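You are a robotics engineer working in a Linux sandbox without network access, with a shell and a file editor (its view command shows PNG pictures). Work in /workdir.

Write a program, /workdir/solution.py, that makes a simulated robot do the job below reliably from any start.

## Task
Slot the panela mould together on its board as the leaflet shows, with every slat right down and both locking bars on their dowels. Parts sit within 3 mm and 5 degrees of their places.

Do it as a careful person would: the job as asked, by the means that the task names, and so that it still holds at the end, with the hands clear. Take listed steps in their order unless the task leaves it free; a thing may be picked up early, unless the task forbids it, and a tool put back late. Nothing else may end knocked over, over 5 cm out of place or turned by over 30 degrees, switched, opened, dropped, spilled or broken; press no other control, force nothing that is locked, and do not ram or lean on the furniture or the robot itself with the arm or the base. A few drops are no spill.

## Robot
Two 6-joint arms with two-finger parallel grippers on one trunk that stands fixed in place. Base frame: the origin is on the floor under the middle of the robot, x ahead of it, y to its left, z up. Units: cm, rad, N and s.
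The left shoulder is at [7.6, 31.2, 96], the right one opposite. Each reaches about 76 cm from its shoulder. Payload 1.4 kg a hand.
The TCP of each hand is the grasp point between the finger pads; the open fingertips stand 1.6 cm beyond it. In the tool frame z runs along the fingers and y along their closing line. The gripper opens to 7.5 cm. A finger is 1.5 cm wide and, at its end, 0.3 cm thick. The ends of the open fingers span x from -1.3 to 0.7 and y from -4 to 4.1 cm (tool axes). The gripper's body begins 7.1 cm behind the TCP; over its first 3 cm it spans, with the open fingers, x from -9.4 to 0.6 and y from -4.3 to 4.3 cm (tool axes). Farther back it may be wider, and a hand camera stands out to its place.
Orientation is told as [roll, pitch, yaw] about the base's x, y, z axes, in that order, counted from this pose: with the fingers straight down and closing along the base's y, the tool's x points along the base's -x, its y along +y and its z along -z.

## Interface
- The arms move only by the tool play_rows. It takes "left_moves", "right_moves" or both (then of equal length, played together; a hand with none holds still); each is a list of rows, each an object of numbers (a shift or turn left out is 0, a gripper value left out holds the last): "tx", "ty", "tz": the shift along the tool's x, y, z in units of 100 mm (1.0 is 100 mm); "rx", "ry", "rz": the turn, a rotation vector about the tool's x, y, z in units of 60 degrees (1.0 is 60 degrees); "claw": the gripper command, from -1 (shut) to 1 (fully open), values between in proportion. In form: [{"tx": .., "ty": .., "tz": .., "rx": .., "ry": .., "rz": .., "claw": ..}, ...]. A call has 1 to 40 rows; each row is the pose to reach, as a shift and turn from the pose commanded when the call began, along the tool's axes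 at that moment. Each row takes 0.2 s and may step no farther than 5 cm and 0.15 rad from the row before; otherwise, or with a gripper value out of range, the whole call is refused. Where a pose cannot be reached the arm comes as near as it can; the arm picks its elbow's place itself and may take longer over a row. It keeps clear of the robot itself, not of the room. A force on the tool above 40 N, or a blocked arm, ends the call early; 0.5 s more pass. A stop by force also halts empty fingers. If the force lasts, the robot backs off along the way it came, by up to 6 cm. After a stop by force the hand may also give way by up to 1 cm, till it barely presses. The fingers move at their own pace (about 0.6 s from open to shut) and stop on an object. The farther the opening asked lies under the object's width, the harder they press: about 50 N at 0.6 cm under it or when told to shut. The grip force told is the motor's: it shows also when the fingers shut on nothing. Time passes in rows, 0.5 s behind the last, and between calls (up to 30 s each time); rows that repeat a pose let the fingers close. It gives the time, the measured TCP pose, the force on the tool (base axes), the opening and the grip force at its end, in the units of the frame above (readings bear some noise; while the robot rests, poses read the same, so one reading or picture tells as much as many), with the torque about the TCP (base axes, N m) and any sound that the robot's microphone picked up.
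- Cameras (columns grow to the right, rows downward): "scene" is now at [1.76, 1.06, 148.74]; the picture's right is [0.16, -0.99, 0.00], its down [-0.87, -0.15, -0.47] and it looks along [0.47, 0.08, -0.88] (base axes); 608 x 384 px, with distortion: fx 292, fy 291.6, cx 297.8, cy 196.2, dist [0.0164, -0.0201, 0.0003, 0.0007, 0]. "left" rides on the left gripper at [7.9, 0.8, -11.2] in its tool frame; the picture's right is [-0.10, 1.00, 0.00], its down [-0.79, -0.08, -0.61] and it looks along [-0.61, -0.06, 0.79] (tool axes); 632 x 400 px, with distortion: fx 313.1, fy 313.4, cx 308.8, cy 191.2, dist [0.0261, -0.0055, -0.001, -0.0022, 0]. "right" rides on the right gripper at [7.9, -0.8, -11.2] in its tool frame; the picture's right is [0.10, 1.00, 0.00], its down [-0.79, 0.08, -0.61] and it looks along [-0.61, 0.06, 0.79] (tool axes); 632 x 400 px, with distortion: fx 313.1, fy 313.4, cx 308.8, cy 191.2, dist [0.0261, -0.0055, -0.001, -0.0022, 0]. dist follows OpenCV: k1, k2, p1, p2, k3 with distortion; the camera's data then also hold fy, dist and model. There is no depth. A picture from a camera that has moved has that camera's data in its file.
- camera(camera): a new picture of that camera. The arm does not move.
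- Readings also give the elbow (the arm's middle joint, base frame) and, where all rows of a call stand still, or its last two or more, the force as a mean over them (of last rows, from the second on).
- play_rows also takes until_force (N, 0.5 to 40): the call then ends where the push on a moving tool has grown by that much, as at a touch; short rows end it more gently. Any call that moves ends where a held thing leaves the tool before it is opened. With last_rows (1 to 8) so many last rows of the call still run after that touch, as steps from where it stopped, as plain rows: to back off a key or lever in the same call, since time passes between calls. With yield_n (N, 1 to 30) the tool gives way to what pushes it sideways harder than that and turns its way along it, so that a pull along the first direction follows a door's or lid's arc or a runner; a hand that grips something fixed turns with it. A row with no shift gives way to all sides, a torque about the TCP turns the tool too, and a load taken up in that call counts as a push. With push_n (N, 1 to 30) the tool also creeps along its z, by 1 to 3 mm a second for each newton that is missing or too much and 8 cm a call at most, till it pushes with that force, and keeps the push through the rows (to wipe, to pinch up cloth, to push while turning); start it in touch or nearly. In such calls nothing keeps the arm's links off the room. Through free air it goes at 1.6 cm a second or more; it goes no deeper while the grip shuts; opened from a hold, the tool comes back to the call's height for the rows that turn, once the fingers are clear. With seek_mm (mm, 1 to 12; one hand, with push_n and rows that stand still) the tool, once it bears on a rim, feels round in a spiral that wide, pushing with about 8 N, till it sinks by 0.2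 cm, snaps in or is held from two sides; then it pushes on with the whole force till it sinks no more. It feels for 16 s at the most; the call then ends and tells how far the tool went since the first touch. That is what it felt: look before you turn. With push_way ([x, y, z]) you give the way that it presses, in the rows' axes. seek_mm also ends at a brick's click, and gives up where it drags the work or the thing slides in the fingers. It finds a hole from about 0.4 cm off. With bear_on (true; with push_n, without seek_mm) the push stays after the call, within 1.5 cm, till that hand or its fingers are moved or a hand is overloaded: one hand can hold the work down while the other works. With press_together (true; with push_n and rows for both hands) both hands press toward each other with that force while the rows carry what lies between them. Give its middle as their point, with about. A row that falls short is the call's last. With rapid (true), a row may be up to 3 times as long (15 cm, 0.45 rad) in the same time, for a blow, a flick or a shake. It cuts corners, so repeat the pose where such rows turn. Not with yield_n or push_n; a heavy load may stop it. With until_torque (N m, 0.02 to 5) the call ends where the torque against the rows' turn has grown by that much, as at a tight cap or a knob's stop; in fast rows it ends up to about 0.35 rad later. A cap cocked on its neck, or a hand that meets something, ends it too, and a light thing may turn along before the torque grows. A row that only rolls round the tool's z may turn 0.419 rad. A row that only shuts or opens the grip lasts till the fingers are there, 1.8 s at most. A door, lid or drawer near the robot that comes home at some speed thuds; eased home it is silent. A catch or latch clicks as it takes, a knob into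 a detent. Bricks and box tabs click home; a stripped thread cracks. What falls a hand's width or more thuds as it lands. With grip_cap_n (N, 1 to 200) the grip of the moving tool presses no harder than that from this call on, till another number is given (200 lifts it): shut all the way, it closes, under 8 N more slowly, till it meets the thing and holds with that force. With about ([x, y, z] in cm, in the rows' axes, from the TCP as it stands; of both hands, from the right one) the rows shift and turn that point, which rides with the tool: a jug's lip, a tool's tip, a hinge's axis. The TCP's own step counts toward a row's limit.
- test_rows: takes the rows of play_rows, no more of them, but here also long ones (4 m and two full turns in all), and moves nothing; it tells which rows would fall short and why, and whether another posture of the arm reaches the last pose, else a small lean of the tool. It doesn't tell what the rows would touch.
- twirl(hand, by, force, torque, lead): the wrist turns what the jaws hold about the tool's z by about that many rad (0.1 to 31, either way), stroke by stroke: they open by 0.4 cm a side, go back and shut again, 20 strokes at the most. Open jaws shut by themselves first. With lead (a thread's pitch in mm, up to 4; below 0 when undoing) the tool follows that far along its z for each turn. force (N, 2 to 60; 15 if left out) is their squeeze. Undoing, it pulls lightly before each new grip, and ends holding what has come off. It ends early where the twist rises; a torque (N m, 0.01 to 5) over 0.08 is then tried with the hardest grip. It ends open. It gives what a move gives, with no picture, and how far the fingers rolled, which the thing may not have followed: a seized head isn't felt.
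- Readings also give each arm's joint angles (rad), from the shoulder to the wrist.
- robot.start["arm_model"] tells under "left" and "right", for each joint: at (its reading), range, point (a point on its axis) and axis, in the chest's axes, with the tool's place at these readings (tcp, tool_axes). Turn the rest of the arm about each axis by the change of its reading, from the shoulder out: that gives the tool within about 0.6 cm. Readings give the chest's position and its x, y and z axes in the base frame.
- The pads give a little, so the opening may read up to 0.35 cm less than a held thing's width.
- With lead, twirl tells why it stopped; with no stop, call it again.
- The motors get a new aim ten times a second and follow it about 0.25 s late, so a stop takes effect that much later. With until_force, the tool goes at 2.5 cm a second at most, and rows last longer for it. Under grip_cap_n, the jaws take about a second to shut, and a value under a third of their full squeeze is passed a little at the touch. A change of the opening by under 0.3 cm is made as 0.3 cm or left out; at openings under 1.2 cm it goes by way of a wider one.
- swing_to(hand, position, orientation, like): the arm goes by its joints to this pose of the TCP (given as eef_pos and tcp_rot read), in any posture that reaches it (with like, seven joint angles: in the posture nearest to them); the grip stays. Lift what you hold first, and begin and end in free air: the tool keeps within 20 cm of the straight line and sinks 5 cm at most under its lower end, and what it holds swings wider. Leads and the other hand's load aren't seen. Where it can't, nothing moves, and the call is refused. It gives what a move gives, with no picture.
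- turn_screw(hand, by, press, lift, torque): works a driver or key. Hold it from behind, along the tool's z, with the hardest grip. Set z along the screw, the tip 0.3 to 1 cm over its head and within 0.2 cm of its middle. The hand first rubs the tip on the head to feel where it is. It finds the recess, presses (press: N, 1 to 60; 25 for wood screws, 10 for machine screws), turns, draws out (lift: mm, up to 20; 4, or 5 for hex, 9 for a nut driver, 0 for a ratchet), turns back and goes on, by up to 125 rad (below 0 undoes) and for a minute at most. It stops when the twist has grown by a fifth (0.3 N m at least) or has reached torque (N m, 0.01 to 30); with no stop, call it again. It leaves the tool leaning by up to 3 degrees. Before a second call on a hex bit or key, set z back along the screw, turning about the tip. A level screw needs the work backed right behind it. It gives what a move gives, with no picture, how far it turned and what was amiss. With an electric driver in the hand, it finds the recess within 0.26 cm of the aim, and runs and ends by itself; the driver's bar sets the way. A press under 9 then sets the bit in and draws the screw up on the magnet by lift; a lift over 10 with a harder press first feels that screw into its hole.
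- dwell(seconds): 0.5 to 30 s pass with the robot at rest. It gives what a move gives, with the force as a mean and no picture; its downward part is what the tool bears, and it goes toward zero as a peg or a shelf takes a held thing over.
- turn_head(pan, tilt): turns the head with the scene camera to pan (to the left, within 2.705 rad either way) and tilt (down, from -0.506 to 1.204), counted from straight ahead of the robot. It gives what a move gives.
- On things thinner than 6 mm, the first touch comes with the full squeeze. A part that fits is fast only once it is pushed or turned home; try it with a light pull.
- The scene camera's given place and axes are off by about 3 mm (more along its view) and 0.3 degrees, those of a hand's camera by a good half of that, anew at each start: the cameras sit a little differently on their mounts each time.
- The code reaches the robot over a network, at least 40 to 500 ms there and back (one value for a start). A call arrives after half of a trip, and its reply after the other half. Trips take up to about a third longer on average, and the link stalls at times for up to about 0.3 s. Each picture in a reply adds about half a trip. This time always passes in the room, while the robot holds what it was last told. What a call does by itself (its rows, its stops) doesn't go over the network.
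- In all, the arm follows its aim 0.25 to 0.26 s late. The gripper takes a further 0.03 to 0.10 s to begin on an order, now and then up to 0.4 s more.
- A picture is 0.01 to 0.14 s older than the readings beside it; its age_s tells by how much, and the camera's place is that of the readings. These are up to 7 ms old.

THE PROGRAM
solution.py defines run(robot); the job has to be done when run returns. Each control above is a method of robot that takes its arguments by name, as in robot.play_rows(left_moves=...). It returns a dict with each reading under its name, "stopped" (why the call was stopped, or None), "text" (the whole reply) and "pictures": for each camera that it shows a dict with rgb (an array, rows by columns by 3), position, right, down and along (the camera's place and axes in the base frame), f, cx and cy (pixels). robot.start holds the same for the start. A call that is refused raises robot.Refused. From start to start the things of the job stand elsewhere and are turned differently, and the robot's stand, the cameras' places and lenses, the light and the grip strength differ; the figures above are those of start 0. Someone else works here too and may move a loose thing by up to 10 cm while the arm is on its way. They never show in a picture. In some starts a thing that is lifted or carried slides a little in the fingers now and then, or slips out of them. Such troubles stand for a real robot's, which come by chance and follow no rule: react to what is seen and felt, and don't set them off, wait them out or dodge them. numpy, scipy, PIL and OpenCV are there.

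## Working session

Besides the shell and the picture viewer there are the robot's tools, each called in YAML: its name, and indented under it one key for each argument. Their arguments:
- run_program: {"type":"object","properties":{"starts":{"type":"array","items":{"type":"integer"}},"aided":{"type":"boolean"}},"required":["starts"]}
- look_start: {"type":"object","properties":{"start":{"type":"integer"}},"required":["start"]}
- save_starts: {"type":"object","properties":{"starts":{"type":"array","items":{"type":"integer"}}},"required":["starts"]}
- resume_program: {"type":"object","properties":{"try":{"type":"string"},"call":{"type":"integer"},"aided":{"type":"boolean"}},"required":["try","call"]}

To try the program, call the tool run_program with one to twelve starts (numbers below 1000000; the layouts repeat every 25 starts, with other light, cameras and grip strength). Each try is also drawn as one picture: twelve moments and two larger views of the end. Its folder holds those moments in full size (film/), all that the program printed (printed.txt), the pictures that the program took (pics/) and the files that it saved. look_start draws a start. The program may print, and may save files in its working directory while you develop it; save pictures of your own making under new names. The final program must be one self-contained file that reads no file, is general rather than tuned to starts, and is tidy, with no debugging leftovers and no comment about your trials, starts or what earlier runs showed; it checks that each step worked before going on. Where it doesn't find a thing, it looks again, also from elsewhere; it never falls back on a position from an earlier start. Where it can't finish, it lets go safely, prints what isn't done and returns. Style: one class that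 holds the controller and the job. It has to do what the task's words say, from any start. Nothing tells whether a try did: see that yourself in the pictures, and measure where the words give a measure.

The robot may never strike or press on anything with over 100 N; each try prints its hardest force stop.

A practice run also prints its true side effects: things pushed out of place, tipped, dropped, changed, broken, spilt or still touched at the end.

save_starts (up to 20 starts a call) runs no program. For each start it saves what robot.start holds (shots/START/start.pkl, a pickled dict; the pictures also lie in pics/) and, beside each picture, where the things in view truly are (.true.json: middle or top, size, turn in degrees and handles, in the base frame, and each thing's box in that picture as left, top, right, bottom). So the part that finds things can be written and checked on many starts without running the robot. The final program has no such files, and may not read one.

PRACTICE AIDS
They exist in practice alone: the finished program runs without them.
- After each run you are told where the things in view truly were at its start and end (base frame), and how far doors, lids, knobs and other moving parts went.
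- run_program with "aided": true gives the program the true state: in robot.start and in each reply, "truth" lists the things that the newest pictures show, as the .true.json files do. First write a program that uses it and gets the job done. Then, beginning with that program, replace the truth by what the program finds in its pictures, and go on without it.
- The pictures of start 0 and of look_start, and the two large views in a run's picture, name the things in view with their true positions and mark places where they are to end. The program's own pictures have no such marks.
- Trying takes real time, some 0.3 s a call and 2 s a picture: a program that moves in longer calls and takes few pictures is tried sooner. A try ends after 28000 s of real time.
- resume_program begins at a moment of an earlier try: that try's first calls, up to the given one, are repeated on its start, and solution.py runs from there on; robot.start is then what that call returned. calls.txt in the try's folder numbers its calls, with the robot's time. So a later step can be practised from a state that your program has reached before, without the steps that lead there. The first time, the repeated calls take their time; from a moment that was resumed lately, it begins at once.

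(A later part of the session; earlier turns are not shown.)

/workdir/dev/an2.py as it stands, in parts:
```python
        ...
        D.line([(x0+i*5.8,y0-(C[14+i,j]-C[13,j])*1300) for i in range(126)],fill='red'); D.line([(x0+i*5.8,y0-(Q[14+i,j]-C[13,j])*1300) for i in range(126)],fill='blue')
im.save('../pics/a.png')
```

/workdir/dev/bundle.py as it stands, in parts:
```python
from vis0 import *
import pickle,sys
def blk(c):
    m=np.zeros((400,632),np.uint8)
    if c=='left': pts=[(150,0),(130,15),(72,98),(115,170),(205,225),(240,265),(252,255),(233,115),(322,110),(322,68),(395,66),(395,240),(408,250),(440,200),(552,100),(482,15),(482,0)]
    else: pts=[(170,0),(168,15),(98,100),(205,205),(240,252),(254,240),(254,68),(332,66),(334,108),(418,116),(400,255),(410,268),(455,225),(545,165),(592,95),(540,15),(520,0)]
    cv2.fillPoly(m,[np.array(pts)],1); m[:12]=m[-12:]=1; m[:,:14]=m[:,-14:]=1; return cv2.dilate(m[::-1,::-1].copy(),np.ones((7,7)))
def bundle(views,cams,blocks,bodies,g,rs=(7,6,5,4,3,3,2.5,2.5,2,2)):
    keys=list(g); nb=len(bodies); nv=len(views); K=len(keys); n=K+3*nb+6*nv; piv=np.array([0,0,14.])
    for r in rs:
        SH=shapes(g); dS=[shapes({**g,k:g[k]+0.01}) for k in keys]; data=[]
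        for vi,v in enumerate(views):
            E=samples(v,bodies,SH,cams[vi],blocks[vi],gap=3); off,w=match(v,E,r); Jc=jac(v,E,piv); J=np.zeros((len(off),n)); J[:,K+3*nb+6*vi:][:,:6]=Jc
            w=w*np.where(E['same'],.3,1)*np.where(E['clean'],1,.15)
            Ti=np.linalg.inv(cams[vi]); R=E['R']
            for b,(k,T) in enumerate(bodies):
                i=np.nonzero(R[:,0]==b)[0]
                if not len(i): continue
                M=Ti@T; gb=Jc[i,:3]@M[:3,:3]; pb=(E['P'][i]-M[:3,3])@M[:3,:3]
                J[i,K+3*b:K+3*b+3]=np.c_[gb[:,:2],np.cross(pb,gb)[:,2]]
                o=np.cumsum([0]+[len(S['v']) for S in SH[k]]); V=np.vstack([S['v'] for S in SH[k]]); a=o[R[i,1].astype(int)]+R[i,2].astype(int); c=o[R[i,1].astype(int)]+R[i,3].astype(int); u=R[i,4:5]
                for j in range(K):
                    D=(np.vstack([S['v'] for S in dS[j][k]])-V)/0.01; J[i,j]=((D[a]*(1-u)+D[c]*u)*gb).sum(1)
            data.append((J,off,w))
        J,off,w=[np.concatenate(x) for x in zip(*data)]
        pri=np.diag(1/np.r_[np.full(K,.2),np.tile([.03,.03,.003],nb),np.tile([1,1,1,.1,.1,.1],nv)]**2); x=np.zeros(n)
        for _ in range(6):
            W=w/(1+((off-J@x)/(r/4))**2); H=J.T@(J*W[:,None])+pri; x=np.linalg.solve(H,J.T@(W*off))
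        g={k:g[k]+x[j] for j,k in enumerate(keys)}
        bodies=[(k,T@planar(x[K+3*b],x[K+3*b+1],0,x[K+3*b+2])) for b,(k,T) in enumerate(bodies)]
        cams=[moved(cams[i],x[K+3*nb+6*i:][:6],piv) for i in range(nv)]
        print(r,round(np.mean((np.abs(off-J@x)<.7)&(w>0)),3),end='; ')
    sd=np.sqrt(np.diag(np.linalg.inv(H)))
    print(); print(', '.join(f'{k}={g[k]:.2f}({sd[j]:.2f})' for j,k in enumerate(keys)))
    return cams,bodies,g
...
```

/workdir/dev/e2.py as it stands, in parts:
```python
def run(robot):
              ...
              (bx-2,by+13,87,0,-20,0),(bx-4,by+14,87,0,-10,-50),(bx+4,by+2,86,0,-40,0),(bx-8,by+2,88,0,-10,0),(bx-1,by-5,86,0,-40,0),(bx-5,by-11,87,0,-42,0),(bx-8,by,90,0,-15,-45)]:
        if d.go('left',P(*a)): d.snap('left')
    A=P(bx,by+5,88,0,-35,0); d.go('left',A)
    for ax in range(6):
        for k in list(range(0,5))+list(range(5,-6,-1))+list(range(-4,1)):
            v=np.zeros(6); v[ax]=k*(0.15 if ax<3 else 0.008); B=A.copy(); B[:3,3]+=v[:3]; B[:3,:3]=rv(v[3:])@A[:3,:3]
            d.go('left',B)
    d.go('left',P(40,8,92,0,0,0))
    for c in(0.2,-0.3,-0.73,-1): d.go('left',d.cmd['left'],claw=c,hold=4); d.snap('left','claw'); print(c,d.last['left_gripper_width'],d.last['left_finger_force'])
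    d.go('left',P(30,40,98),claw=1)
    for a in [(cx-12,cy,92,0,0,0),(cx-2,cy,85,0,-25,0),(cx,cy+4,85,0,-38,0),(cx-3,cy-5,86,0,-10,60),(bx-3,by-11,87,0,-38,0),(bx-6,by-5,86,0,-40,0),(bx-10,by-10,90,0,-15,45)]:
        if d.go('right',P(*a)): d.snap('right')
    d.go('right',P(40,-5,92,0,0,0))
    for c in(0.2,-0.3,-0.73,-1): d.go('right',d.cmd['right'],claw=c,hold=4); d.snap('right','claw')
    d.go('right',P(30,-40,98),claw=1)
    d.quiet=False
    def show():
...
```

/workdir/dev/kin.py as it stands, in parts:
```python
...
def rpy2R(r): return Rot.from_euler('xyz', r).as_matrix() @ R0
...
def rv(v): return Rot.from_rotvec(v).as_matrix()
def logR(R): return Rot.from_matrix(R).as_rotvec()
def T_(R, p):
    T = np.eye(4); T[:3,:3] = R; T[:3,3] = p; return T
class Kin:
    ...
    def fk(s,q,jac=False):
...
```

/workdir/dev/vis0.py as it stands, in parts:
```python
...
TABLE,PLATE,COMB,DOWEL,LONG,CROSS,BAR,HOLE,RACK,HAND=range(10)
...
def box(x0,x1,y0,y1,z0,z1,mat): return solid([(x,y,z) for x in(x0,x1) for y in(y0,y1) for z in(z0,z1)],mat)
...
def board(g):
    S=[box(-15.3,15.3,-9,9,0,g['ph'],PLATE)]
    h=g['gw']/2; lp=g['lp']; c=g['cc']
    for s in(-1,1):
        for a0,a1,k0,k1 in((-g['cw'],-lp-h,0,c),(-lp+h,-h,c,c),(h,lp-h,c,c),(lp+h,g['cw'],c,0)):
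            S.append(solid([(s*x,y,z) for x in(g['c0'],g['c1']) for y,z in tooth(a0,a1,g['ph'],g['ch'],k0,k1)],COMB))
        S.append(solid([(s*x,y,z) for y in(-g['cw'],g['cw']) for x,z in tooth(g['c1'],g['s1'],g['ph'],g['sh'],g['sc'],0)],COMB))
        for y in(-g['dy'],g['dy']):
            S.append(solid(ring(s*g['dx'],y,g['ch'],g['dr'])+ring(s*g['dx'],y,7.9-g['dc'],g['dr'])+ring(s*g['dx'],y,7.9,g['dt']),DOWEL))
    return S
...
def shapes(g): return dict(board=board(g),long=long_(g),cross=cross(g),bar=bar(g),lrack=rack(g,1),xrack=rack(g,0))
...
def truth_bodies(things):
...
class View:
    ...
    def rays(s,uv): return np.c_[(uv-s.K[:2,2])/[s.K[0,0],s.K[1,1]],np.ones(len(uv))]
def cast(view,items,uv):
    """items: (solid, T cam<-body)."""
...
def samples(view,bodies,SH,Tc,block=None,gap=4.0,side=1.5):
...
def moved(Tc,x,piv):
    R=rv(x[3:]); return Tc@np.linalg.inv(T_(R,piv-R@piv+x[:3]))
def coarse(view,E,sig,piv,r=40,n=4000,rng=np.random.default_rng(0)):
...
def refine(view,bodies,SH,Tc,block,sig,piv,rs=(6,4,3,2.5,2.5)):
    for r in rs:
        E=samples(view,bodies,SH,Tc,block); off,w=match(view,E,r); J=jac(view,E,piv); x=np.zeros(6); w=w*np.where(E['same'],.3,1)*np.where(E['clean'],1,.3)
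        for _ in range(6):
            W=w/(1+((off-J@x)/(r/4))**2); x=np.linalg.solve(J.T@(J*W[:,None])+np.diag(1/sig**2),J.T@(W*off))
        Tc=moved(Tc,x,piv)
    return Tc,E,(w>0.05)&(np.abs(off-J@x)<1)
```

```bash
cd /workdir/dev; python3 - <<'EOF'
s=open('bundle.py').read()
s=s.replace("def bundle(views,cams,blocks,bodies,g,","def bundle(views,cams,blocks,bodies,g,sets=None,")
s=s.replace("E=samples(v,bodies,SH,cams[vi],blocks[vi],gap=3); off","ids=sets[vi] if sets else list(range(nb)); E=samples(v,[bodies[b] for b in ids],SH,cams[vi],blocks[vi],gap=4); E['R'][:,0]=np.array(ids)[E['R'][:,0].astype(int)]; off")
s=s.replace("data.append((J,off,w))","data.append((sp.csr_matrix(J),off,w))").replace("import pickle,sys","import pickle,sys,scipy.sparse as sp")
s=s.replace("J,off,w=[np.concatenate(x) for x in zip(*data)]","J,off,w=zip(*data); J=sp.vstack(J); off=np.concatenate(off); w=np.concatenate(w)")
s=s.replace("H=J.T@(J*W[:,None])+pri","H=(J.T@sp.diags(W)@J).toarray()+pri")
open('bundle.py','w').write(s)
s=open('vis0.py').read()
s=s.replace("S=[box(-15.3,15.3,-9,9,0,g['ph'],PLATE)]","S=[box(-g['px'],g['px'],-g['py'],g['py'],g['p0'],g['ph'],PLATE)]").replace("G=dict(","G=dict(px=15.3,py=9,p0=0,dh=7.9,").replace("7.9-g['dc']","g['dh']-g['dc']").replace("y,7.9,g","y,g['dh'],g")
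open('vis0.py','w').write(s)
EOF
cat > fit2.py <<'EOF'
from bundle import *
g=dict(G); g.update(pickle.load(open('b1.pkl','rb'))[2]); g.update(cc=.2,ph=1.6,dc=.25,dt=.25); SH=shapes(g)
views=[];cams=[];blocks=[];bodies=[];sets=[];meta=[]
for st in(0,2,4):
    start,log,mv=pickle.load(open(f'../runs/004_start{st}/log.pkl','rb')); bs=truth_bodies([t for t in start['truth'] if t['name']!='leaflet']); ids=list(range(len(bodies),len(bodies)+len(bs))); bodies+=bs
    for n,(tag,c,r) in enumerate(log):
        if c=='scene' or tag=='claw': continue
        v=View(r['pictures'][c]); B=blk(c); piv=np.array([0,0,14.]); sig=np.array([.7,.7,.7,.05,.05,.05]); Tc=v.T
        for k in(1,.5):
            E=samples(v,bs,SH,Tc,B); x,sc=coarse(v,E,sig*k,piv); Tc=moved(Tc,x,piv)
        Tc,E,good=refine(v,bs,SH,Tc,B,sig,piv)
        views.append(v);cams.append(Tc);blocks.append(B);sets.append(ids);meta.append((st,n,c,r,good.mean(),start))
cams,bodies,g=bundle(views,cams,blocks,bodies,g,sets,rs=(4,3,3,2.5,2.5,2))
out=[]
for v,Tc,(st,n,c,r,gm,start) in zip(views,cams,meta):
    Tr=T_(rpy2R(r[c+'_tcp_rot']),r[c+'_eef_pos']); Tr=v.T@np.linalg.inv(View(start['pictures'][c]).T)@T_(rpy2R(start[c+'_tcp_rot']),start[c+'_eef_pos']); Tt=Tc@np.linalg.inv(v.T)@Tr; q=np.array(r[c+'_joint angles'])[[0,1,3,4,5,6]]
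    print(st,n,c[0],round(gm,2),'q',np.round(q,1),np.round(Tt[:3,3]-Tr[:3,3],2),np.round(np.degrees(logR(Tt[:3,:3]@Tr[:3,:3].T)),1))
    out.append((st,c,q,Tr,Tt,gm))
pickle.dump((g,out),open('b2.pkl','wb'))
EOF
time python3 fit2.py
```

```text
4 0.609; 3 0.661; 3 0.679; 2.5 0.675; 2.5 0.676; 2 0.677; 
px=15.13(0.01), py=9.07(0.01), p0=-0.08(0.01), dh=7.91(0.01), ph=1.82(0.00), ch=3.59(0.00), sh=3.59(0.00), c0=12.21(0.00), c1=14.00(0.01), s1=15.19(0.00), cw=8.18(0.01), lp=6.20(0.01), gw=1.14(0.01), cc=0.18(0.01), sc=0.34(0.01), dx=13.09(0.00), dy=3.10(0.00), dr=0.40(0.00), dt=0.28(0.01), dc=0.24(0.03), cp=5.41(0.00), nw=1.12(0.01), nd=2.04(0.01), nc=0.20(0.00), xw=1.19(0.01), xd=2.09(0.02), xc=0.19(0.01), hr=0.45(0.01), hy=3.10(0.01), xlp=6.20(0.01), rh=0.73(0.00), lrx=8.11(0.01), lrw=0.61(0.01), rl=2.50(0.01), xrx=3.12(0.01), xrw=0.65(0.01), rg=0.82(0.00), brx=5.58(0.03), brw=0.57(0.03), brl=1.51(0.03), brh=1.90(0.20)
0 0 l 0.58 q [-0.3  0.7  1.2  1.3  1.6 -0.3] [-0.19  0.    0.4 ] [2.4 1.4 0.5]
0 1 l 0.72 q [-0.2  0.7  1.3  0.8  1.5 -0.2] [-0.41 -0.12  0.26] [2.2 1.7 1.3]
0 2 l 0.8 q [-0.1  0.9  1.   1.2  2.1  1.5] [-0.12 -0.29  0.42] [2.5 0.8 0.5]
0 3 l 0.75 q [-0.2  0.8  1.1  1.1  1.7  0.9] [-0.26 -0.41  0.15] [2.5 1.4 0.6]
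0 4 l 0.63 q [-0.2  0.8  1.2  1.1  1.1 -1.4] [-0.24 -0.18 -0.03] [2.5 2.1 0.5]
0 5 l 0.71 q [-0.1  0.8  1.2  1.2  1.6 -1.6] [0.   0.06 0.54] [2.6 0.8 0.6]
0 6 l 0.77 q [0.2 0.6 1.4 0.7 1.6 0.2] [-0.29  0.15  0.1 ] [2.7 0.7 1.3]
0 7 l 0.59 q [ 0.2  0.7  1.3  1.   1.5 -0.7] [-0.11  0.32  0.29] [3.2 0.5 1. ]
0 8 l 0.61 q [0.4 0.7 1.4 0.3 1.8 0.3] [-0.24  0.21 -0.  ] [2.4 0.3 1.9]
0 9 l 0.64 q [0.4 0.7 1.3 1.  1.6 0.4] [-0.03  0.4   0.08] [ 3.5 -0.3  0.9]
0 10 l 0.65 q [0.6 0.7 1.5 0.4 1.9 0.5] [-0.15  0.35 -0.  ] [ 2.5 -0.4  1.8]
0 11 l 0.71 q [0.7 0.7 1.5 0.4 2.  0.6] [-0.13  0.36 -0.05] [ 2.7 -0.9  1.5]
0 12 l 0.39 q [ 0.5  0.6  1.3  0.9  1.5 -0.3] [-0.72  2.02  0.62] [0.3 0.7 0.5]
0 17 r 0.53 q [0.2 0.7 1.2 1.3 1.6 0.2] [0.26 0.4  0.18] [-0.8 -2.4  3. ]
0 18 r 0.64 q [0.2 0.7 1.4 0.6 1.6 0.2] [-0.07  0.63  0.64] [-1.8 -2.3  2.3]
0 19 r 0.64 q [0.3 0.7 1.6 0.3 1.7 0.2] [-0.13  0.39  0.66] [-2.  -2.   1.7]
0 20 r 0.68 q [ 0.1  0.9  1.   1.1  1.4 -0.9] [0.05 0.62 0.35] [-1.2 -2.8  2.7]
0 21 r 0.67 q [0.6 0.7 1.4 0.5 1.9 0.5] [-0.17  0.61  0.69] [-1.6 -2.3  1.9]
0 22 r 0.65 q [0.8 0.8 1.3 0.5 2.  0.7] [-0.24  0.71  0.57] [-1.5 -2.3  1.7]
0 23 r 0.52 q [ 0.7  0.7  1.1  1.   1.5 -0.1] [-0.04  0.96  0.25] [-0.4 -3.4  2.3]
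2 0 l 0.6 q [-0.2  0.6  1.3  1.2  1.6 -0.2] [0.07 0.2  0.15] [ 0.2 -1.  -2.3]
2 1 l 0.71 q [-0.2  0.7  1.4  0.8  1.5 -0.2] [0.01 0.23 0.31] [ 1.  -0.8 -2.2]
2 2 l 0.81 q [-0.   0.8  1.2  1.2  2.1  1.6] [-0.35  0.    0.23] [-0.1  0.1 -2.1]
2 3 l 0.74 q [-0.1  0.8  1.3  1.   1.7  0.9] [-0.26 -0.06  0.17] [ 0.4 -0.5 -2.5]
2 4 l 0.6 q [-0.2  0.7  1.4  1.   1.1 -1.4] [ 0.13 -0.29  0.31] [ 0.9 -2.  -2.1]
2 5 l 0.68 q [-0.   0.7  1.3  1.2  1.6 -1.6] [ 0.17 -0.27  0.27] [ 0.2 -1.1 -2.2]
2 6 l 0.76 q [0.2 0.6 1.4 0.7 1.6 0.2] [-0.02  0.12  0.2 ] [ 0.8 -0.9 -2.2]
2 7 l 0.57 q [ 0.2  0.7  1.3  1.   1.5 -0.7] [ 0.15 -0.06  0.22] [ 0.5 -1.4 -2.2]
2 8 l 0.62 q [0.4 0.7 1.4 0.3 1.8 0.3] [-0.09  0.1   0.36] [ 1.5 -0.7 -1.8]
2 9 l 0.63 q [0.4 0.7 1.3 1.  1.7 0.4] [0.08 0.12 0.06] [ 0.5 -1.  -2.3]
2 10 l 0.58 q [0.6 0.7 1.4 0.4 1.9 0.5] [-0.09  0.11  0.29] [ 1.5 -0.9 -1.8]
2 11 l 0.79 q [0.8 0.7 1.4 0.4 2.  0.6] [-0.24 -0.04  0.24] [ 1.7 -1.1 -1.9]
2 12 l 0.36 q [ 0.5  0.6  1.3  0.9  1.5 -0.3] [-1.22 -0.45 -0.04] [ 0.4 -2.6 -0.6]
2 17 r 0.63 q [0.2 0.5 1.5 1.2 1.6 0.2] [0.49 0.22 0.08] [ 1.9 -3.   2.4]
2 18 r 0.73 q [0.2 0.5 1.7 0.5 1.6 0.2] [0.09 0.35 0.76] [ 0.5 -3.2  2.9]
2 19 r 0.79 q [0.3 0.5 1.8 0.2 1.7 0.2] [-0.03  0.19  0.97] [-0.  -2.8  2.7]
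2 20 r 0.82 q [ 0.1  0.7  1.4  1.   1.4 -1. ] [0.24 0.54 0.3 ] [ 1.2 -3.8  2.6]
2 21 r 0.71 q [0.6 0.6 1.5 0.4 1.9 0.5] [-0.07  0.58  0.79] [ 0.8 -2.1  2.5]
2 22 r 0.68 q [0.8 0.7 1.4 0.5 2.  0.6] [-0.14  0.69  0.69] [ 1.  -1.6  2.5]
2 23 r 0.54 q [ 0.7  0.7  1.2  1.   1.5 -0.1] [0.03 1.16 0.24] [ 2.3 -2.7  2.7]
4 0 l 0.64 q [-0.2  0.7  1.1  1.3  1.6 -0.2] [ 0.09  0.31 -0.04] [-0.6  0.2 -3.3]
4 1 l 0.7 q [-0.2  0.8  1.2  0.9  1.5 -0.2] [ 0.04  0.37 -0.05] [ 0.3  0.6 -3.2]
4 2 l 0.83 q [-0.   1.   0.9  1.3  2.1  1.5] [-0.5   0.21 -0.04] [-0.9  2.4 -2.8]
4 3 l 0.74 q [-0.1  0.9  1.   1.1  1.7  0.9] [-0.35  0.04 -0.07] [-0.4  1.2 -3.5]
4 4 l 0.6 q [-0.2  0.8  1.1  1.1  1.1 -1.4] [ 0.36 -0.36  0.05] [ 0.1 -1.4 -2.9]
4 5 l 0.72 q [-0.   0.9  1.   1.2  1.6 -1.6] [ 0.29 -0.15 -0.09] [-0.6  0.4 -3.2]
4 6 l 0.73 q [0.2 0.8 1.2 0.8 1.6 0.2] [ 0.07  0.49 -0.19] [ 1.   0.9 -3.3]
4 7 l 0.54 q [ 0.2  0.8  1.1  1.1  1.5 -0.6] [0.38 0.31 0.1 ] [ 0.4  0.9 -3.7]
4 8 l 0.51 q [0.4 0.8 1.2 0.4 1.8 0.3] [-0.65  1.01 -0.54] [ 1.4 -2.  -2.2]
4 9 l 0.68 q [0.4 0.8 1.1 1.1 1.7 0.4] [ 0.16  0.62 -0.22] [ 0.8  0.8 -3.3]
4 10 l 0.7 q [0.6 0.8 1.3 0.5 1.9 0.5] [ 0.26  0.68 -0.38] [ 2.8  1.  -2.9]
4 11 l 0.77 q [0.7 0.8 1.2 0.5 2.  0.6] [ 0.3   0.64 -0.36] [ 3.3  0.6 -2.8]
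4 12 l 0.36 q [ 0.5  0.8  1.1  1.   1.5 -0.3] [-0.39  1.26  0.46] [-0.4  1.2 -3.1]
4 17 r 0.68 q [0.1 0.7 1.2 1.3 1.6 0.1] [ 0.02 -0.08  0.45] [-0.5  0.5 -0.9]
4 18 r 0.69 q [0.1 0.7 1.4 0.6 1.6 0.1] [-0.35  0.02  0.18] [-0.   0.6 -0.9]
4 19 r 0.75 q [0.2 0.7 1.6 0.3 1.7 0.2] [-0.37 -0.22 -0.08] [-0.   0.9 -0.9]
4 20 r 0.77 q [ 0.   0.9  1.   1.2  1.4 -1. ] [-0.18 -0.22  0.32] [-0.4  0.5 -0.8]
4 21 r 0.77 q [0.6 0.7 1.4 0.5 1.9 0.5] [-0.3  -0.32 -0.15] [-0.6  0.4 -0.9]
4 22 r 0.66 q [0.7 0.8 1.3 0.5 2.  0.6] [-0.22 -0.33 -0.25] [-0.7  0.2 -0.8]
4 23 r 0.62 q [ 0.6  0.8  1.   1.1  1.5 -0.2] [-0.21 -0.34 -0.01] [-1.   0.1 -1. ]
real	1m38.153s
user	1m57.018s
sys	0m0.763s
```

```bash
cd /workdir/dev; cat > an4.py <<'EOF'
from kin import *
import pickle
np.set_printoptions(precision=2,suppress=True,linewidth=200)
g,out=pickle.load(open('b2.pkl','rb'))
def skew(v): return np.array([[0,-v[2],v[1]],[v[2],0,-v[0]],[-v[1],v[0],0]])
for st in(0,2,4):
  start=pickle.load(open(f'../shots/{st}/start.pkl','rb'))
  for h in('left',):
    k=Kin(start['arm_model'][h]); D=[o for o in out if o[0]==st and o[1]==h and o[5]>0.52]
    for name in('J','J+tp','J+bp','J+tp+tr','J+bp+br','J+tp+bp','J+tp+tr+bp+br','tp+tr+bp+br'):
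        A=[];b=[];S=[]
        for _,_,q,Tr,Tt,_ in D:
            F,J=k.fk(q,True); R=F[:3,:3]; Z=np.zeros((3,3)); B=dict(J=(J,.05),tp=(np.vstack([R,Z]),1),tr=(np.vstack([Z,R]),.05),bp=(np.vstack([np.eye(3),Z]),1),br=(np.vstack([-skew(F[:3,3]-k.pt[0]),np.eye(3)]),.05))
            W=np.array([1,1,1,20,20,20.])
            A.append(np.hstack([B[n][0] for n in name.split('+')])*W[:,None]); b.append(np.r_[Tt[:3,3]-Tr[:3,3],logR(Tt[:3,:3]@Tr[:3,:3].T)]*W); S=np.concatenate([np.full(B[n][0].shape[1],B[n][1]) for n in name.split('+')])
        A=np.vstack(A);b=np.concatenate(b); x=np.linalg.solve(A.T@A/.01+np.diag(1/S**2),A.T@b/.01); r=(b-A@x).reshape(-1,6)
        print(st,h,name.ljust(14),'rms',np.sqrt((r**2).mean(0))*[1,1,1,2.86,2.86,2.86],'x',np.where(S<.5,np.degrees(x),x))
EOF
python3 an4.py
```

```text
0 left J              rms [0.15 0.24 0.11 0.4  0.22 0.23] x [ 0.89  0.42 -1.11  1.81  3.01  1.12]
0 left J+tp           rms [0.12 0.21 0.1  0.44 0.25 0.19] x [ 1.04  0.6  -1.37  1.92  3.05  1.31  0.07  0.18 -0.05]
0 left J+bp           rms [0.1  0.14 0.12 0.33 0.23 0.19] x [ 0.62 -0.42  2.29 -0.71  2.99  0.88  0.54 -0.34  0.84]
0 left J+tp+tr        rms [0.12 0.2  0.1  0.33 0.19 0.17] x [ 0.98  0.59 -1.4   1.96  2.75  0.58  0.07  0.15 -0.03 -0.47 -0.04 -0.67]
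0 left J+bp+br        rms [0.1  0.14 0.04 0.15 0.17 0.11] x [ 0.32  0.98  2.   -0.94  2.7   1.05  0.44 -0.25  1.05  0.28 -1.   -0.32]
0 left J+tp+bp        rms [0.04 0.09 0.08 0.32 0.21 0.16] x [ 0.48 -0.53  1.63  0.01  2.97  0.8   0.13  0.14 -0.28  0.63 -0.53  0.27]
0 left J+tp+tr+bp+br  rms [0.04 0.07 0.04 0.1  0.11 0.11] x [ 0.34  0.84  1.34 -0.2   2.68  0.52  0.15  0.12 -0.07 -0.21  0.12 -0.59  0.51 -0.31  0.62  0.18 -1.03 -0.34]
0 left tp+tr+bp+br    rms [0.12 0.22 0.3  0.74 1.01 0.4 ] x [ 0.15  0.15  0.12 -1.09 -0.07 -0.54 -0.07 -0.27  1.06  1.52  0.77  0.12]
2 left J              rms [0.09 0.12 0.08 0.26 0.18 0.14] x [ 0.22 -0.98  1.22 -1.09  0.25 -2.26]
2 left J+tp           rms [0.06 0.1  0.09 0.28 0.2  0.13] x [ 0.3  -1.08  1.41 -1.15  0.28 -2.17 -0.09  0.07  0.02]
2 left J+bp           rms [0.08 0.12 0.08 0.22 0.17 0.13] x [-0.06 -0.42  1.41 -1.87  0.2  -2.52 -0.17 -0.22  0.48]
2 left J+tp+tr        rms [0.06 0.09 0.08 0.24 0.19 0.12] x [ 0.27 -1.06  1.37 -1.1   0.16 -1.15 -0.09  0.16  0.02 -0.19 -0.06  1.04]
2 left J+bp+br        rms [0.08 0.12 0.04 0.13 0.12 0.09] x [-0.01  0.39  1.15 -1.81  0.04 -2.4  -0.2  -0.15  0.48  0.12 -0.69  0.01]
2 left J+tp+bp        rms [0.05 0.09 0.08 0.23 0.17 0.12] x [ 0.03 -0.54  0.91 -1.23  0.22 -2.42 -0.12  0.09 -0.07 -0.24 -0.21  0.08]
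2 left J+tp+tr+bp+br  rms [0.05 0.08 0.04 0.1  0.11 0.09] x [ 0.07  0.49  0.82 -1.49  0.02 -1.16 -0.11  0.19  0.08 -0.05  0.12  1.05 -0.31 -0.07  0.33  0.15 -0.86 -0.07]
2 left tp+tr+bp+br    rms [0.06 0.08 0.05 0.12 0.1  0.09] x [-0.14  0.27 -0.01 -0.09  0.11  2.12 -0.2  -0.   -0.57  0.12 -1.   -0.23]
4 left J              rms [0.1  0.25 0.1  0.26 0.26 0.17] x [-0.34  0.9  -1.41  1.26 -0.52 -3.81]
4 left J+tp           rms [0.08 0.15 0.12 0.29 0.27 0.15] x [-0.17  0.51 -1.12  1.38 -0.47 -3.61 -0.14  0.16  0.24]
4 left J+bp           rms [0.09 0.16 0.1  0.22 0.27 0.15] x [-0.5  -0.47  0.96  0.28 -0.52 -3.95  0.51 -0.23 -0.02]
4 left J+tp+tr        rms [0.08 0.15 0.12 0.23 0.28 0.15] x [-0.2   0.48 -1.08  1.35 -0.6  -1.91 -0.13  0.3   0.25 -0.22  0.03  1.72]
4 left J+bp+br        rms [0.09 0.16 0.07 0.16 0.23 0.13] x [-0.24  0.28  0.73  0.28 -0.69 -3.86  0.47 -0.18  0.01  0.16 -0.6   0.24]
4 left J+tp+bp        rms [0.04 0.1  0.11 0.25 0.27 0.14] x [-0.31 -0.37  0.88  0.28 -0.48 -3.73 -0.09  0.14  0.18  0.4  -0.17  0.16]
4 left J+tp+tr+bp+br  rms [0.05 0.09 0.07 0.12 0.22 0.12] x [-0.11  0.6   0.81 -0.01 -0.74 -1.87 -0.07  0.28  0.33 -0.1   0.14  1.69  0.32 -0.04  0.43  0.21 -0.79  0.11]
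4 left tp+tr+bp+br    rms [0.06 0.18 0.15 0.59 0.31 0.18] x [-0.06  0.47  0.22  0.19  0.14  3.77 -0.   -0.28  0.51  0.08  0.55  0.3 ]
```

```bash
cd /workdir/dev; cat > claw.py <<'EOF'
from vis0 import *
import pickle
start,log,mv=pickle.load(open('../runs/004_start2/log.pkl','rb'))
ims=[]
for n in(9,13,15,16):
    v=View(log[n][2]['pictures']['left']); im=v.rgb[::-1,::-1,::-1][:300,50:570]; im=(255*(im/255.)**.7).astype(np.uint8); im=cv2.resize(im,None,fx=1.8,fy=1.8,interpolation=cv2.INTER_CUBIC)
    for x in range(50,570,50): cv2.line(im,(int((x-50)*1.8),0),(int((x-50)*1.8),8),(0,255,255)); cv2.putText(im,str(x),(int((x-50)*1.8),20),0,.4,(0,255,255))
    ims.append(im); print(log[n][2]['left_gripper_width'])
cv2.imwrite('../pics/a.png',np.vstack([np.hstack(ims[:2]),np.hstack(ims[2:])]))
for c in('left','right'):
    print(np.round(np.linalg.inv(T_(rpy2R(start[c+'_tcp_rot']),start[c+'_eef_pos']))@View(start['pictures'][c]).T,4))
print(v.K)
EOF
python3 claw.py
```

```text
7.52
4.48
1.0
0.0
[[-9.74000e-02 -7.86400e-01 -6.09900e-01  7.83090e+00]
 [ 9.95200e-01 -7.81000e-02 -5.83000e-02  8.28700e-01]
 [-1.80000e-03 -6.12700e-01  7.90300e-01 -1.10818e+01]
 [ 0.00000e+00  0.00000e+00  0.00000e+00  1.00000e+00]]
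[[ 9.76000e-02 -7.86600e-01 -6.09700e-01  7.92260e+00]
 [ 9.95200e-01  7.64000e-02  6.07000e-02 -8.78100e-01]
 [-1.10000e-03 -6.12700e-01  7.90300e-01 -1.11879e+01]
 [ 0.00000e+00  0.00000e+00  0.00000e+00  1.00000e+00]]
[[313.1   0.  308.8]
 [  0.  313.4 191.2]
 [  0.    0.    1. ]]
```

View /workdir/pics/a.png

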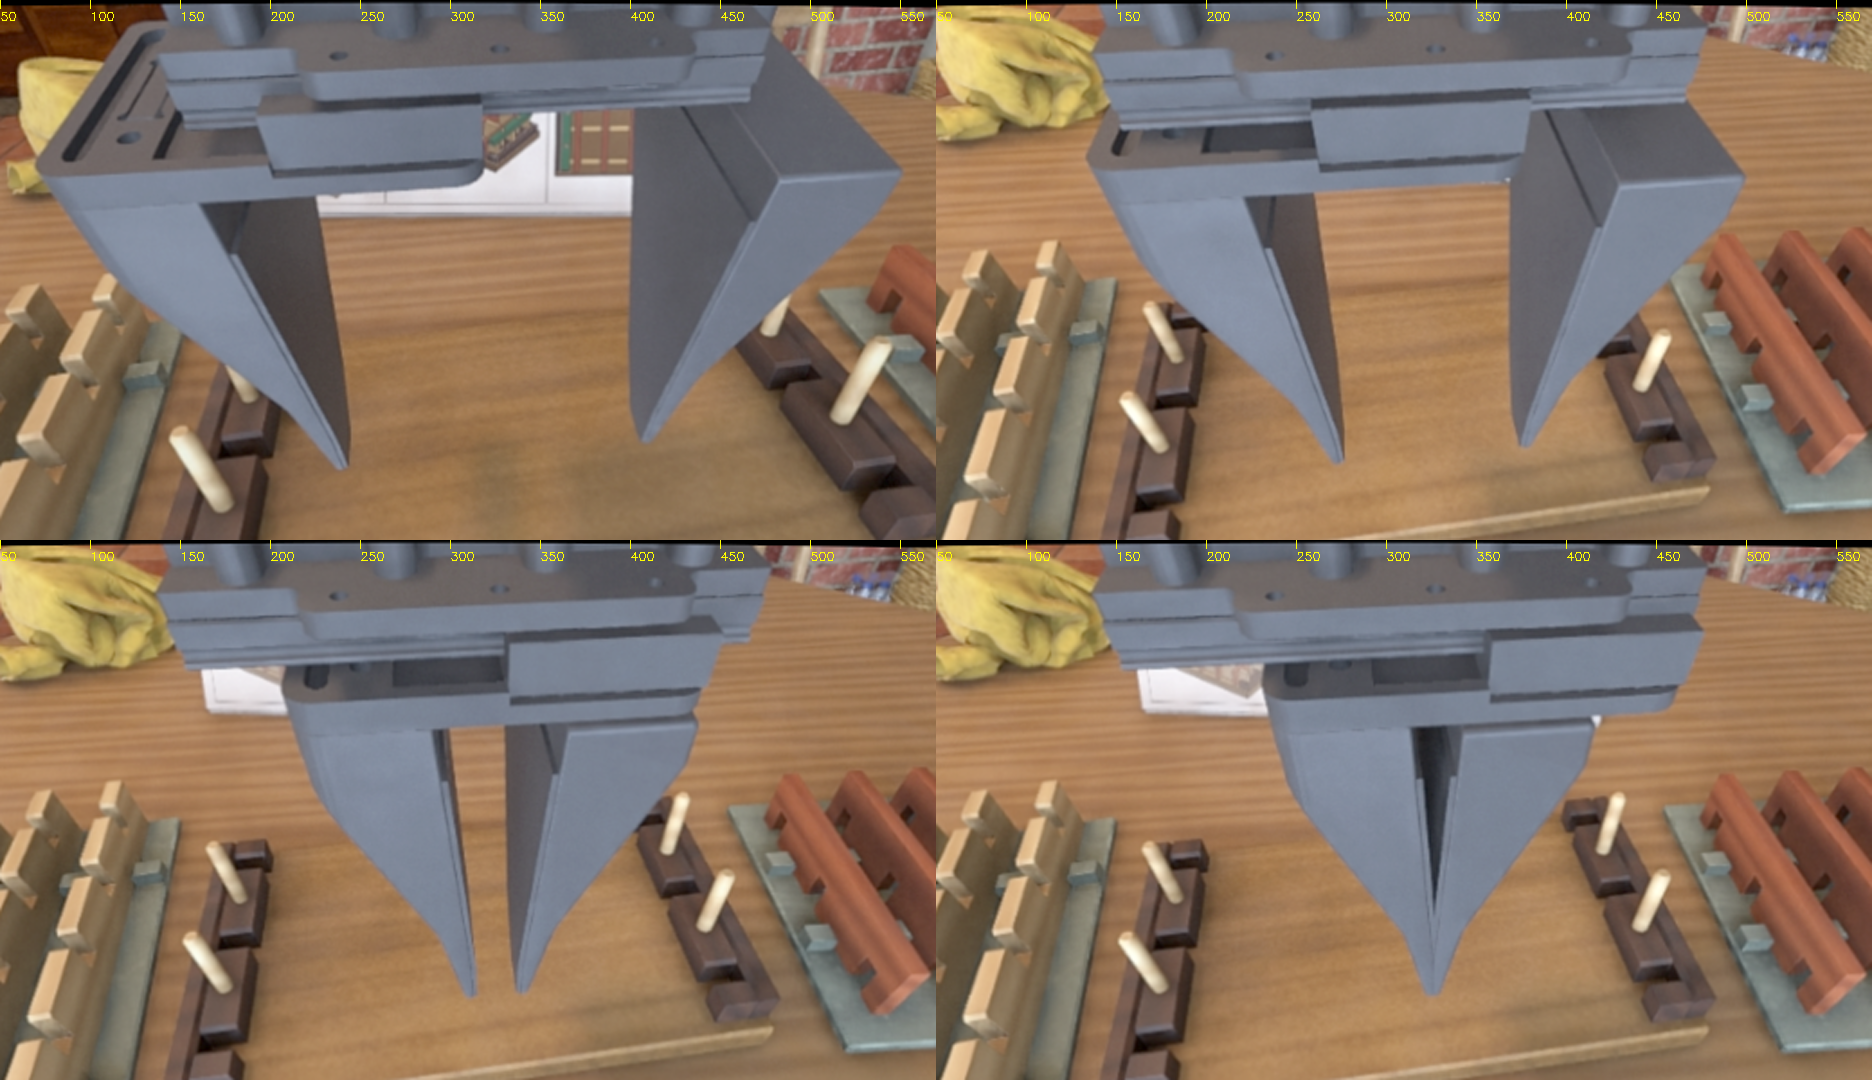

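```bash
cd /workdir/dev; cat > tri.py <<'EOF'
from vis0 import *
import pickle
from scipy.optimize import least_squares
np.set_printoptions(precision=3,suppress=True,linewidth=200)
M={}
for c in('left','right'):
  L=[]
  for st in(0,2,4):
    start,log,mv=pickle.load(open(f'../runs/004_start{st}/log.pkl','rb'))
    X=[np.linalg.inv(T_(rpy2R(r[c+'_tcp_rot']),r[c+'_eef_pos']))@View(r['pictures'][c]).T for t,cc,r in log if cc==c]
    x=np.array([np.r_[T[:3,3],logR(T[:3,:3])] for T in X]); print(c,st,x.mean(0),x.std(0)); L.append(x.mean(0))
    k=Kin(start['arm_model'][c]); x=np.array([np.r_[T[:3,3],logR(T[:3,:3])] for T in [np.linalg.inv(k.fk(np.array(r[c+'_joint angles'])[[0,1,3,4,5,6]]))@View(r['pictures'][c]).T for t,cc,r in log if cc==c]]); print('   viaq',x.mean(0),x.std(0))
  m=np.mean(L,0); M[c]=T_(rv(m[3:]),m[:3])
pickle.dump(M,open('mount.pkl','wb'))
K=np.array([[313.1,0,308.8],[0,313.4,191.2],[0,0,1]]); Ti=np.linalg.inv(M['left'])
def px(X,Y): return np.array([631-(50+X/1.8),399-Y/1.8])
W=[7.5,4.5,1.0,0]
def tri(name,s,pts):
    def f(p):
        r=[]
        for w,a in zip(W,pts):
            if a is None: continue
            P=Ti[:3,:3]@(p+[0,s*w/2,0])+Ti[:3,3]; r+=list((K@P)[:2]/P[2]-px(*a))
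        return r
    o=least_squares(f,[0,0,0.]); print(name,o.x.round(2),np.abs(o.fun).max().round(1))
tri('A tip',-1,[(647,441),(590,446),(521,453)])
tri('A inner',-1,[(780,181),(684,183),(570,190),(527,188)])
tri('A outer',-1,[(901,172),(808,176),(697,180),(660,181)])
tri('A fartip',-1,[(632,412),(577,418),(510,422)])
tri('A knee',-1,[(700,383),(632,385),(555,390),(527,391)])
tri('A padtop',-1,[(753,223),(664,228),(556,233),(520,236)])
tri('B tip',1,[(343,468),(402,462),(472,456)])
tri('B padtop',1,[(234,255),(332,249),(444,241),(486,238)])
tri('B corner',1,[(37,166),(151,157),(283,145),(328,142)])
tri('B elbow',1,[(122,300),(218,290),(325,275),(362,272)])
tri('B knee',1,[(283,410),(352,402),(435,398),(467,395)])
tri('B fartip',1,[(350,430),(407,428),(474,425)])
tri('B plate end',1,[(484,172),(590,165),(700,158),(743,155)])
tri('B carriage',1,[(482,93),(594,90),(717,78),(766,86)])
EOF
python3 tri.py
```

```text
left 0 [  7.887   0.822 -11.071  -0.495  -0.549   1.601] [0.071 0.059 0.027 0.002 0.002 0.001]
   viaq [  7.892   0.819 -11.067  -0.495  -0.549   1.6  ] [0.074 0.059 0.03  0.001 0.001 0.001]
left 2 [  7.887   0.823 -11.072  -0.498  -0.547   1.602] [0.079 0.061 0.027 0.001 0.001 0.001]
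   viaq [  7.89    0.824 -11.07   -0.497  -0.547   1.602] [0.088 0.057 0.029 0.002 0.002 0.001]
left 4 [  7.89    0.709 -11.065  -0.496  -0.549   1.601] [0.092 0.052 0.037 0.001 0.001 0.001]
   viaq [  7.905   0.706 -11.062  -0.496  -0.549   1.602] [0.094 0.049 0.047 0.001 0.001 0.001]
right 0 [  7.954  -0.835 -11.209  -0.532  -0.484   1.414] [0.023 0.036 0.037 0.001 0.001 0.001]
   viaq [  7.957  -0.833 -11.208  -0.532  -0.485   1.414] [0.03  0.052 0.042 0.001 0.001 0.001]
right 2 [  7.957  -0.841 -11.199  -0.535  -0.483   1.416] [0.042 0.032 0.029 0.001 0.001 0.001]
   viaq [  7.962  -0.828 -11.19   -0.535  -0.483   1.415] [0.046 0.029 0.04  0.002 0.001 0.001]
right 4 [  7.97   -0.718 -11.221  -0.534  -0.485   1.415] [0.025 0.049 0.029 0.001 0.001 0.001]
   viaq [  7.985  -0.718 -11.221  -0.534  -0.485   1.415] [0.03  0.042 0.022 0.001 0.001 0.001]
A tip [ 0.86 -0.2   1.37] 0.4
A inner [ 0.9  -0.51 -6.23] 2.5
A outer [ 0.78 -2.5  -6.17] 1.4
A fartip [-0.03 -0.03  1.33] 0.5
A knee [ 0.94 -0.75 -1.29] 1.9
A padtop [ 0.87 -0.42 -5.41] 1.3
B tip [0.75 0.04 1.55] 0.4
B padtop [ 0.94  0.23 -5.47] 2.7
B corner [ 0.59  2.32 -6.92] 2.7
B elbow [ 0.86  2.22 -4.78] 3.7
B knee [ 0.96  0.68 -1.44] 2.4
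B fartip [-0.27 -0.09  1.55] 1.5
B plate end [ 0.7  -3.6  -6.49] 3.2
B carriage [ 0.56 -3.57 -7.51] 3.7
```

```bash
cd /workdir/dev; cat > col.py <<'EOF'
from bundle import *
np.set_printoptions(precision=2,suppress=True,linewidth=200)
g,out=pickle.load(open('b2.pkl','rb')); SH=shapes(g); M=pickle.load(open('mount.pkl','rb')); acc={}; i=0
for st in(0,2,4):
    start,log,mv=pickle.load(open(f'../runs/004_start{st}/log.pkl','rb')); bs=truth_bodies([t for t in start['truth'] if t['name']!='leaflet'])
    for n,(tag,c,r) in enumerate(log):
        if c=='scene' or tag=='claw': continue
        o=out[i]; i+=1
        if o[5]<.55: continue
        v=View(r['pictures'][c]); Tc=o[4]@np.linalg.inv(o[3])@v.T; Ti=np.linalg.inv(Tc)
        uv=np.mgrid[0:632:2,0:400:2].reshape(2,-1).T; uv=uv[blk(c)[uv[:,1],uv[:,0]]==0]
        t,mat,nrm,who=cast(v,[(S,Ti@T) for k,T in bs for S in SH[k]],uv.astype(float)); top=nrm@Ti[:3,2]>.9; L=np.log(v.lin[uv[:,1],uv[:,0]])
        d=v.rays(uv)@Tc[:3,:3].T; P=Tc[:3,3]+d*((74.5-Tc[2,3])/d[:,2:]); tab=(who<0)&(P[:,0]>42)&(P[:,0]<70)&(np.abs(P[:,1]-5)<50)
        if tab.sum()<300: continue
        ref=np.median(L[tab],0); acc.setdefault('table',[]).append(ref)
        for m in range(1,9):
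            for tp in(1,0):
                k=(who>=0)&(mat==m)&(top==tp)
                if k.sum()>25: acc.setdefault((m,tp),[]).append(np.median(L[k],0)-ref)
T=np.mean(acc.pop('table'),0); print('table',np.exp(T)-12)
for k in sorted(acc):
    a=np.array(acc[k]); print('- PLATE COMB DOWEL LONG CROSS BAR HOLE RACK'.split()[k[0]],k[1],len(a),(np.exp(a.mean(0)+T)-12).round(),'sd bright',a.mean(1).std().round(2),'chroma',(a-a.mean(1,keepdims=True)).std(0))
K=np.array([[313.1,0,308.8],[0,313.4,191.2],[0,0,1]])
for X,Y in((632,412),(631,370),(632,250),(634,110)):
    d=M['left'][:3,:3]@np.linalg.inv(K)@[631-(50+X/1.8),399-Y/1.8,1]; o=M['left'][:3,3]; print(o+d*(-3.9-o[1])/d[1])
ims=[]
for st,(x,y) in((6,(130,110)),(10,(150,110))):
    im=pickle.load(open(f'../shots/{st}/start.pkl','rb'))['pictures']['scene']['rgb'][y:y+150,x:x+150,::-1]; ims.append(cv2.resize((255*(im/255.)**.6).astype(np.uint8),None,fx=4,fy=4,interpolation=cv2.INTER_CUBIC))
cv2.imwrite('../pics/a.png',np.hstack(ims))
EOF
python3 col.py
```

```text
table [146.05  99.23  63.66]
PLATE 0 30 [80. 53. 29.] sd bright 0.32 chroma [0.06 0.01 0.06]
PLATE 1 46 [148. 101.  61.] sd bright 0.1 chroma [0.02 0.01 0.02]
COMB 0 47 [44. 30. 24.] sd bright 0.19 chroma [0.06 0.01 0.06]
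COMB 1 47 [77. 56. 49.] sd bright 0.11 chroma [0.02 0.01 0.02]
DOWEL 0 46 [195. 168. 131.] sd bright 0.13 chroma [0.04 0.01 0.04]
DOWEL 1 5 [169. 138. 100.] sd bright 0.07 chroma [0.01 0.01 0.01]
LONG 0 37 [106.  83.  57.] sd bright 0.18 chroma [0.05 0.01 0.05]
LONG 1 32 [205. 164. 116.] sd bright 0.1 chroma [0.04 0.01 0.04]
CROSS 0 32 [92. 47. 33.] sd bright 0.32 chroma [0.05 0.01 0.06]
CROSS 1 30 [139.  71.  49.] sd bright 0.07 chroma [0.04 0.01 0.04]
BAR 0 13 [41. 59. 47.] sd bright 0.34 chroma [0.07 0.04 0.06]
BAR 1 13 [ 74. 114.  86.] sd bright 0.12 chroma [0.06 0.03 0.04]
HOLE 1 10 [15. 37. 26.] sd bright 0.1 chroma [0.05 0.02 0.06]
RACK 0 51 [68. 72. 66.] sd bright 0.14 chroma [0.07 0.01 0.07]
RACK 1 51 [88. 87. 74.] sd bright 0.18 chroma [0.04 0.01 0.05]
[-0.25 -3.9   1.66]
[-1.04 -3.9   0.81]
[-2.93 -3.9  -1.71]
[-4.84 -3.9  -4.34]
```

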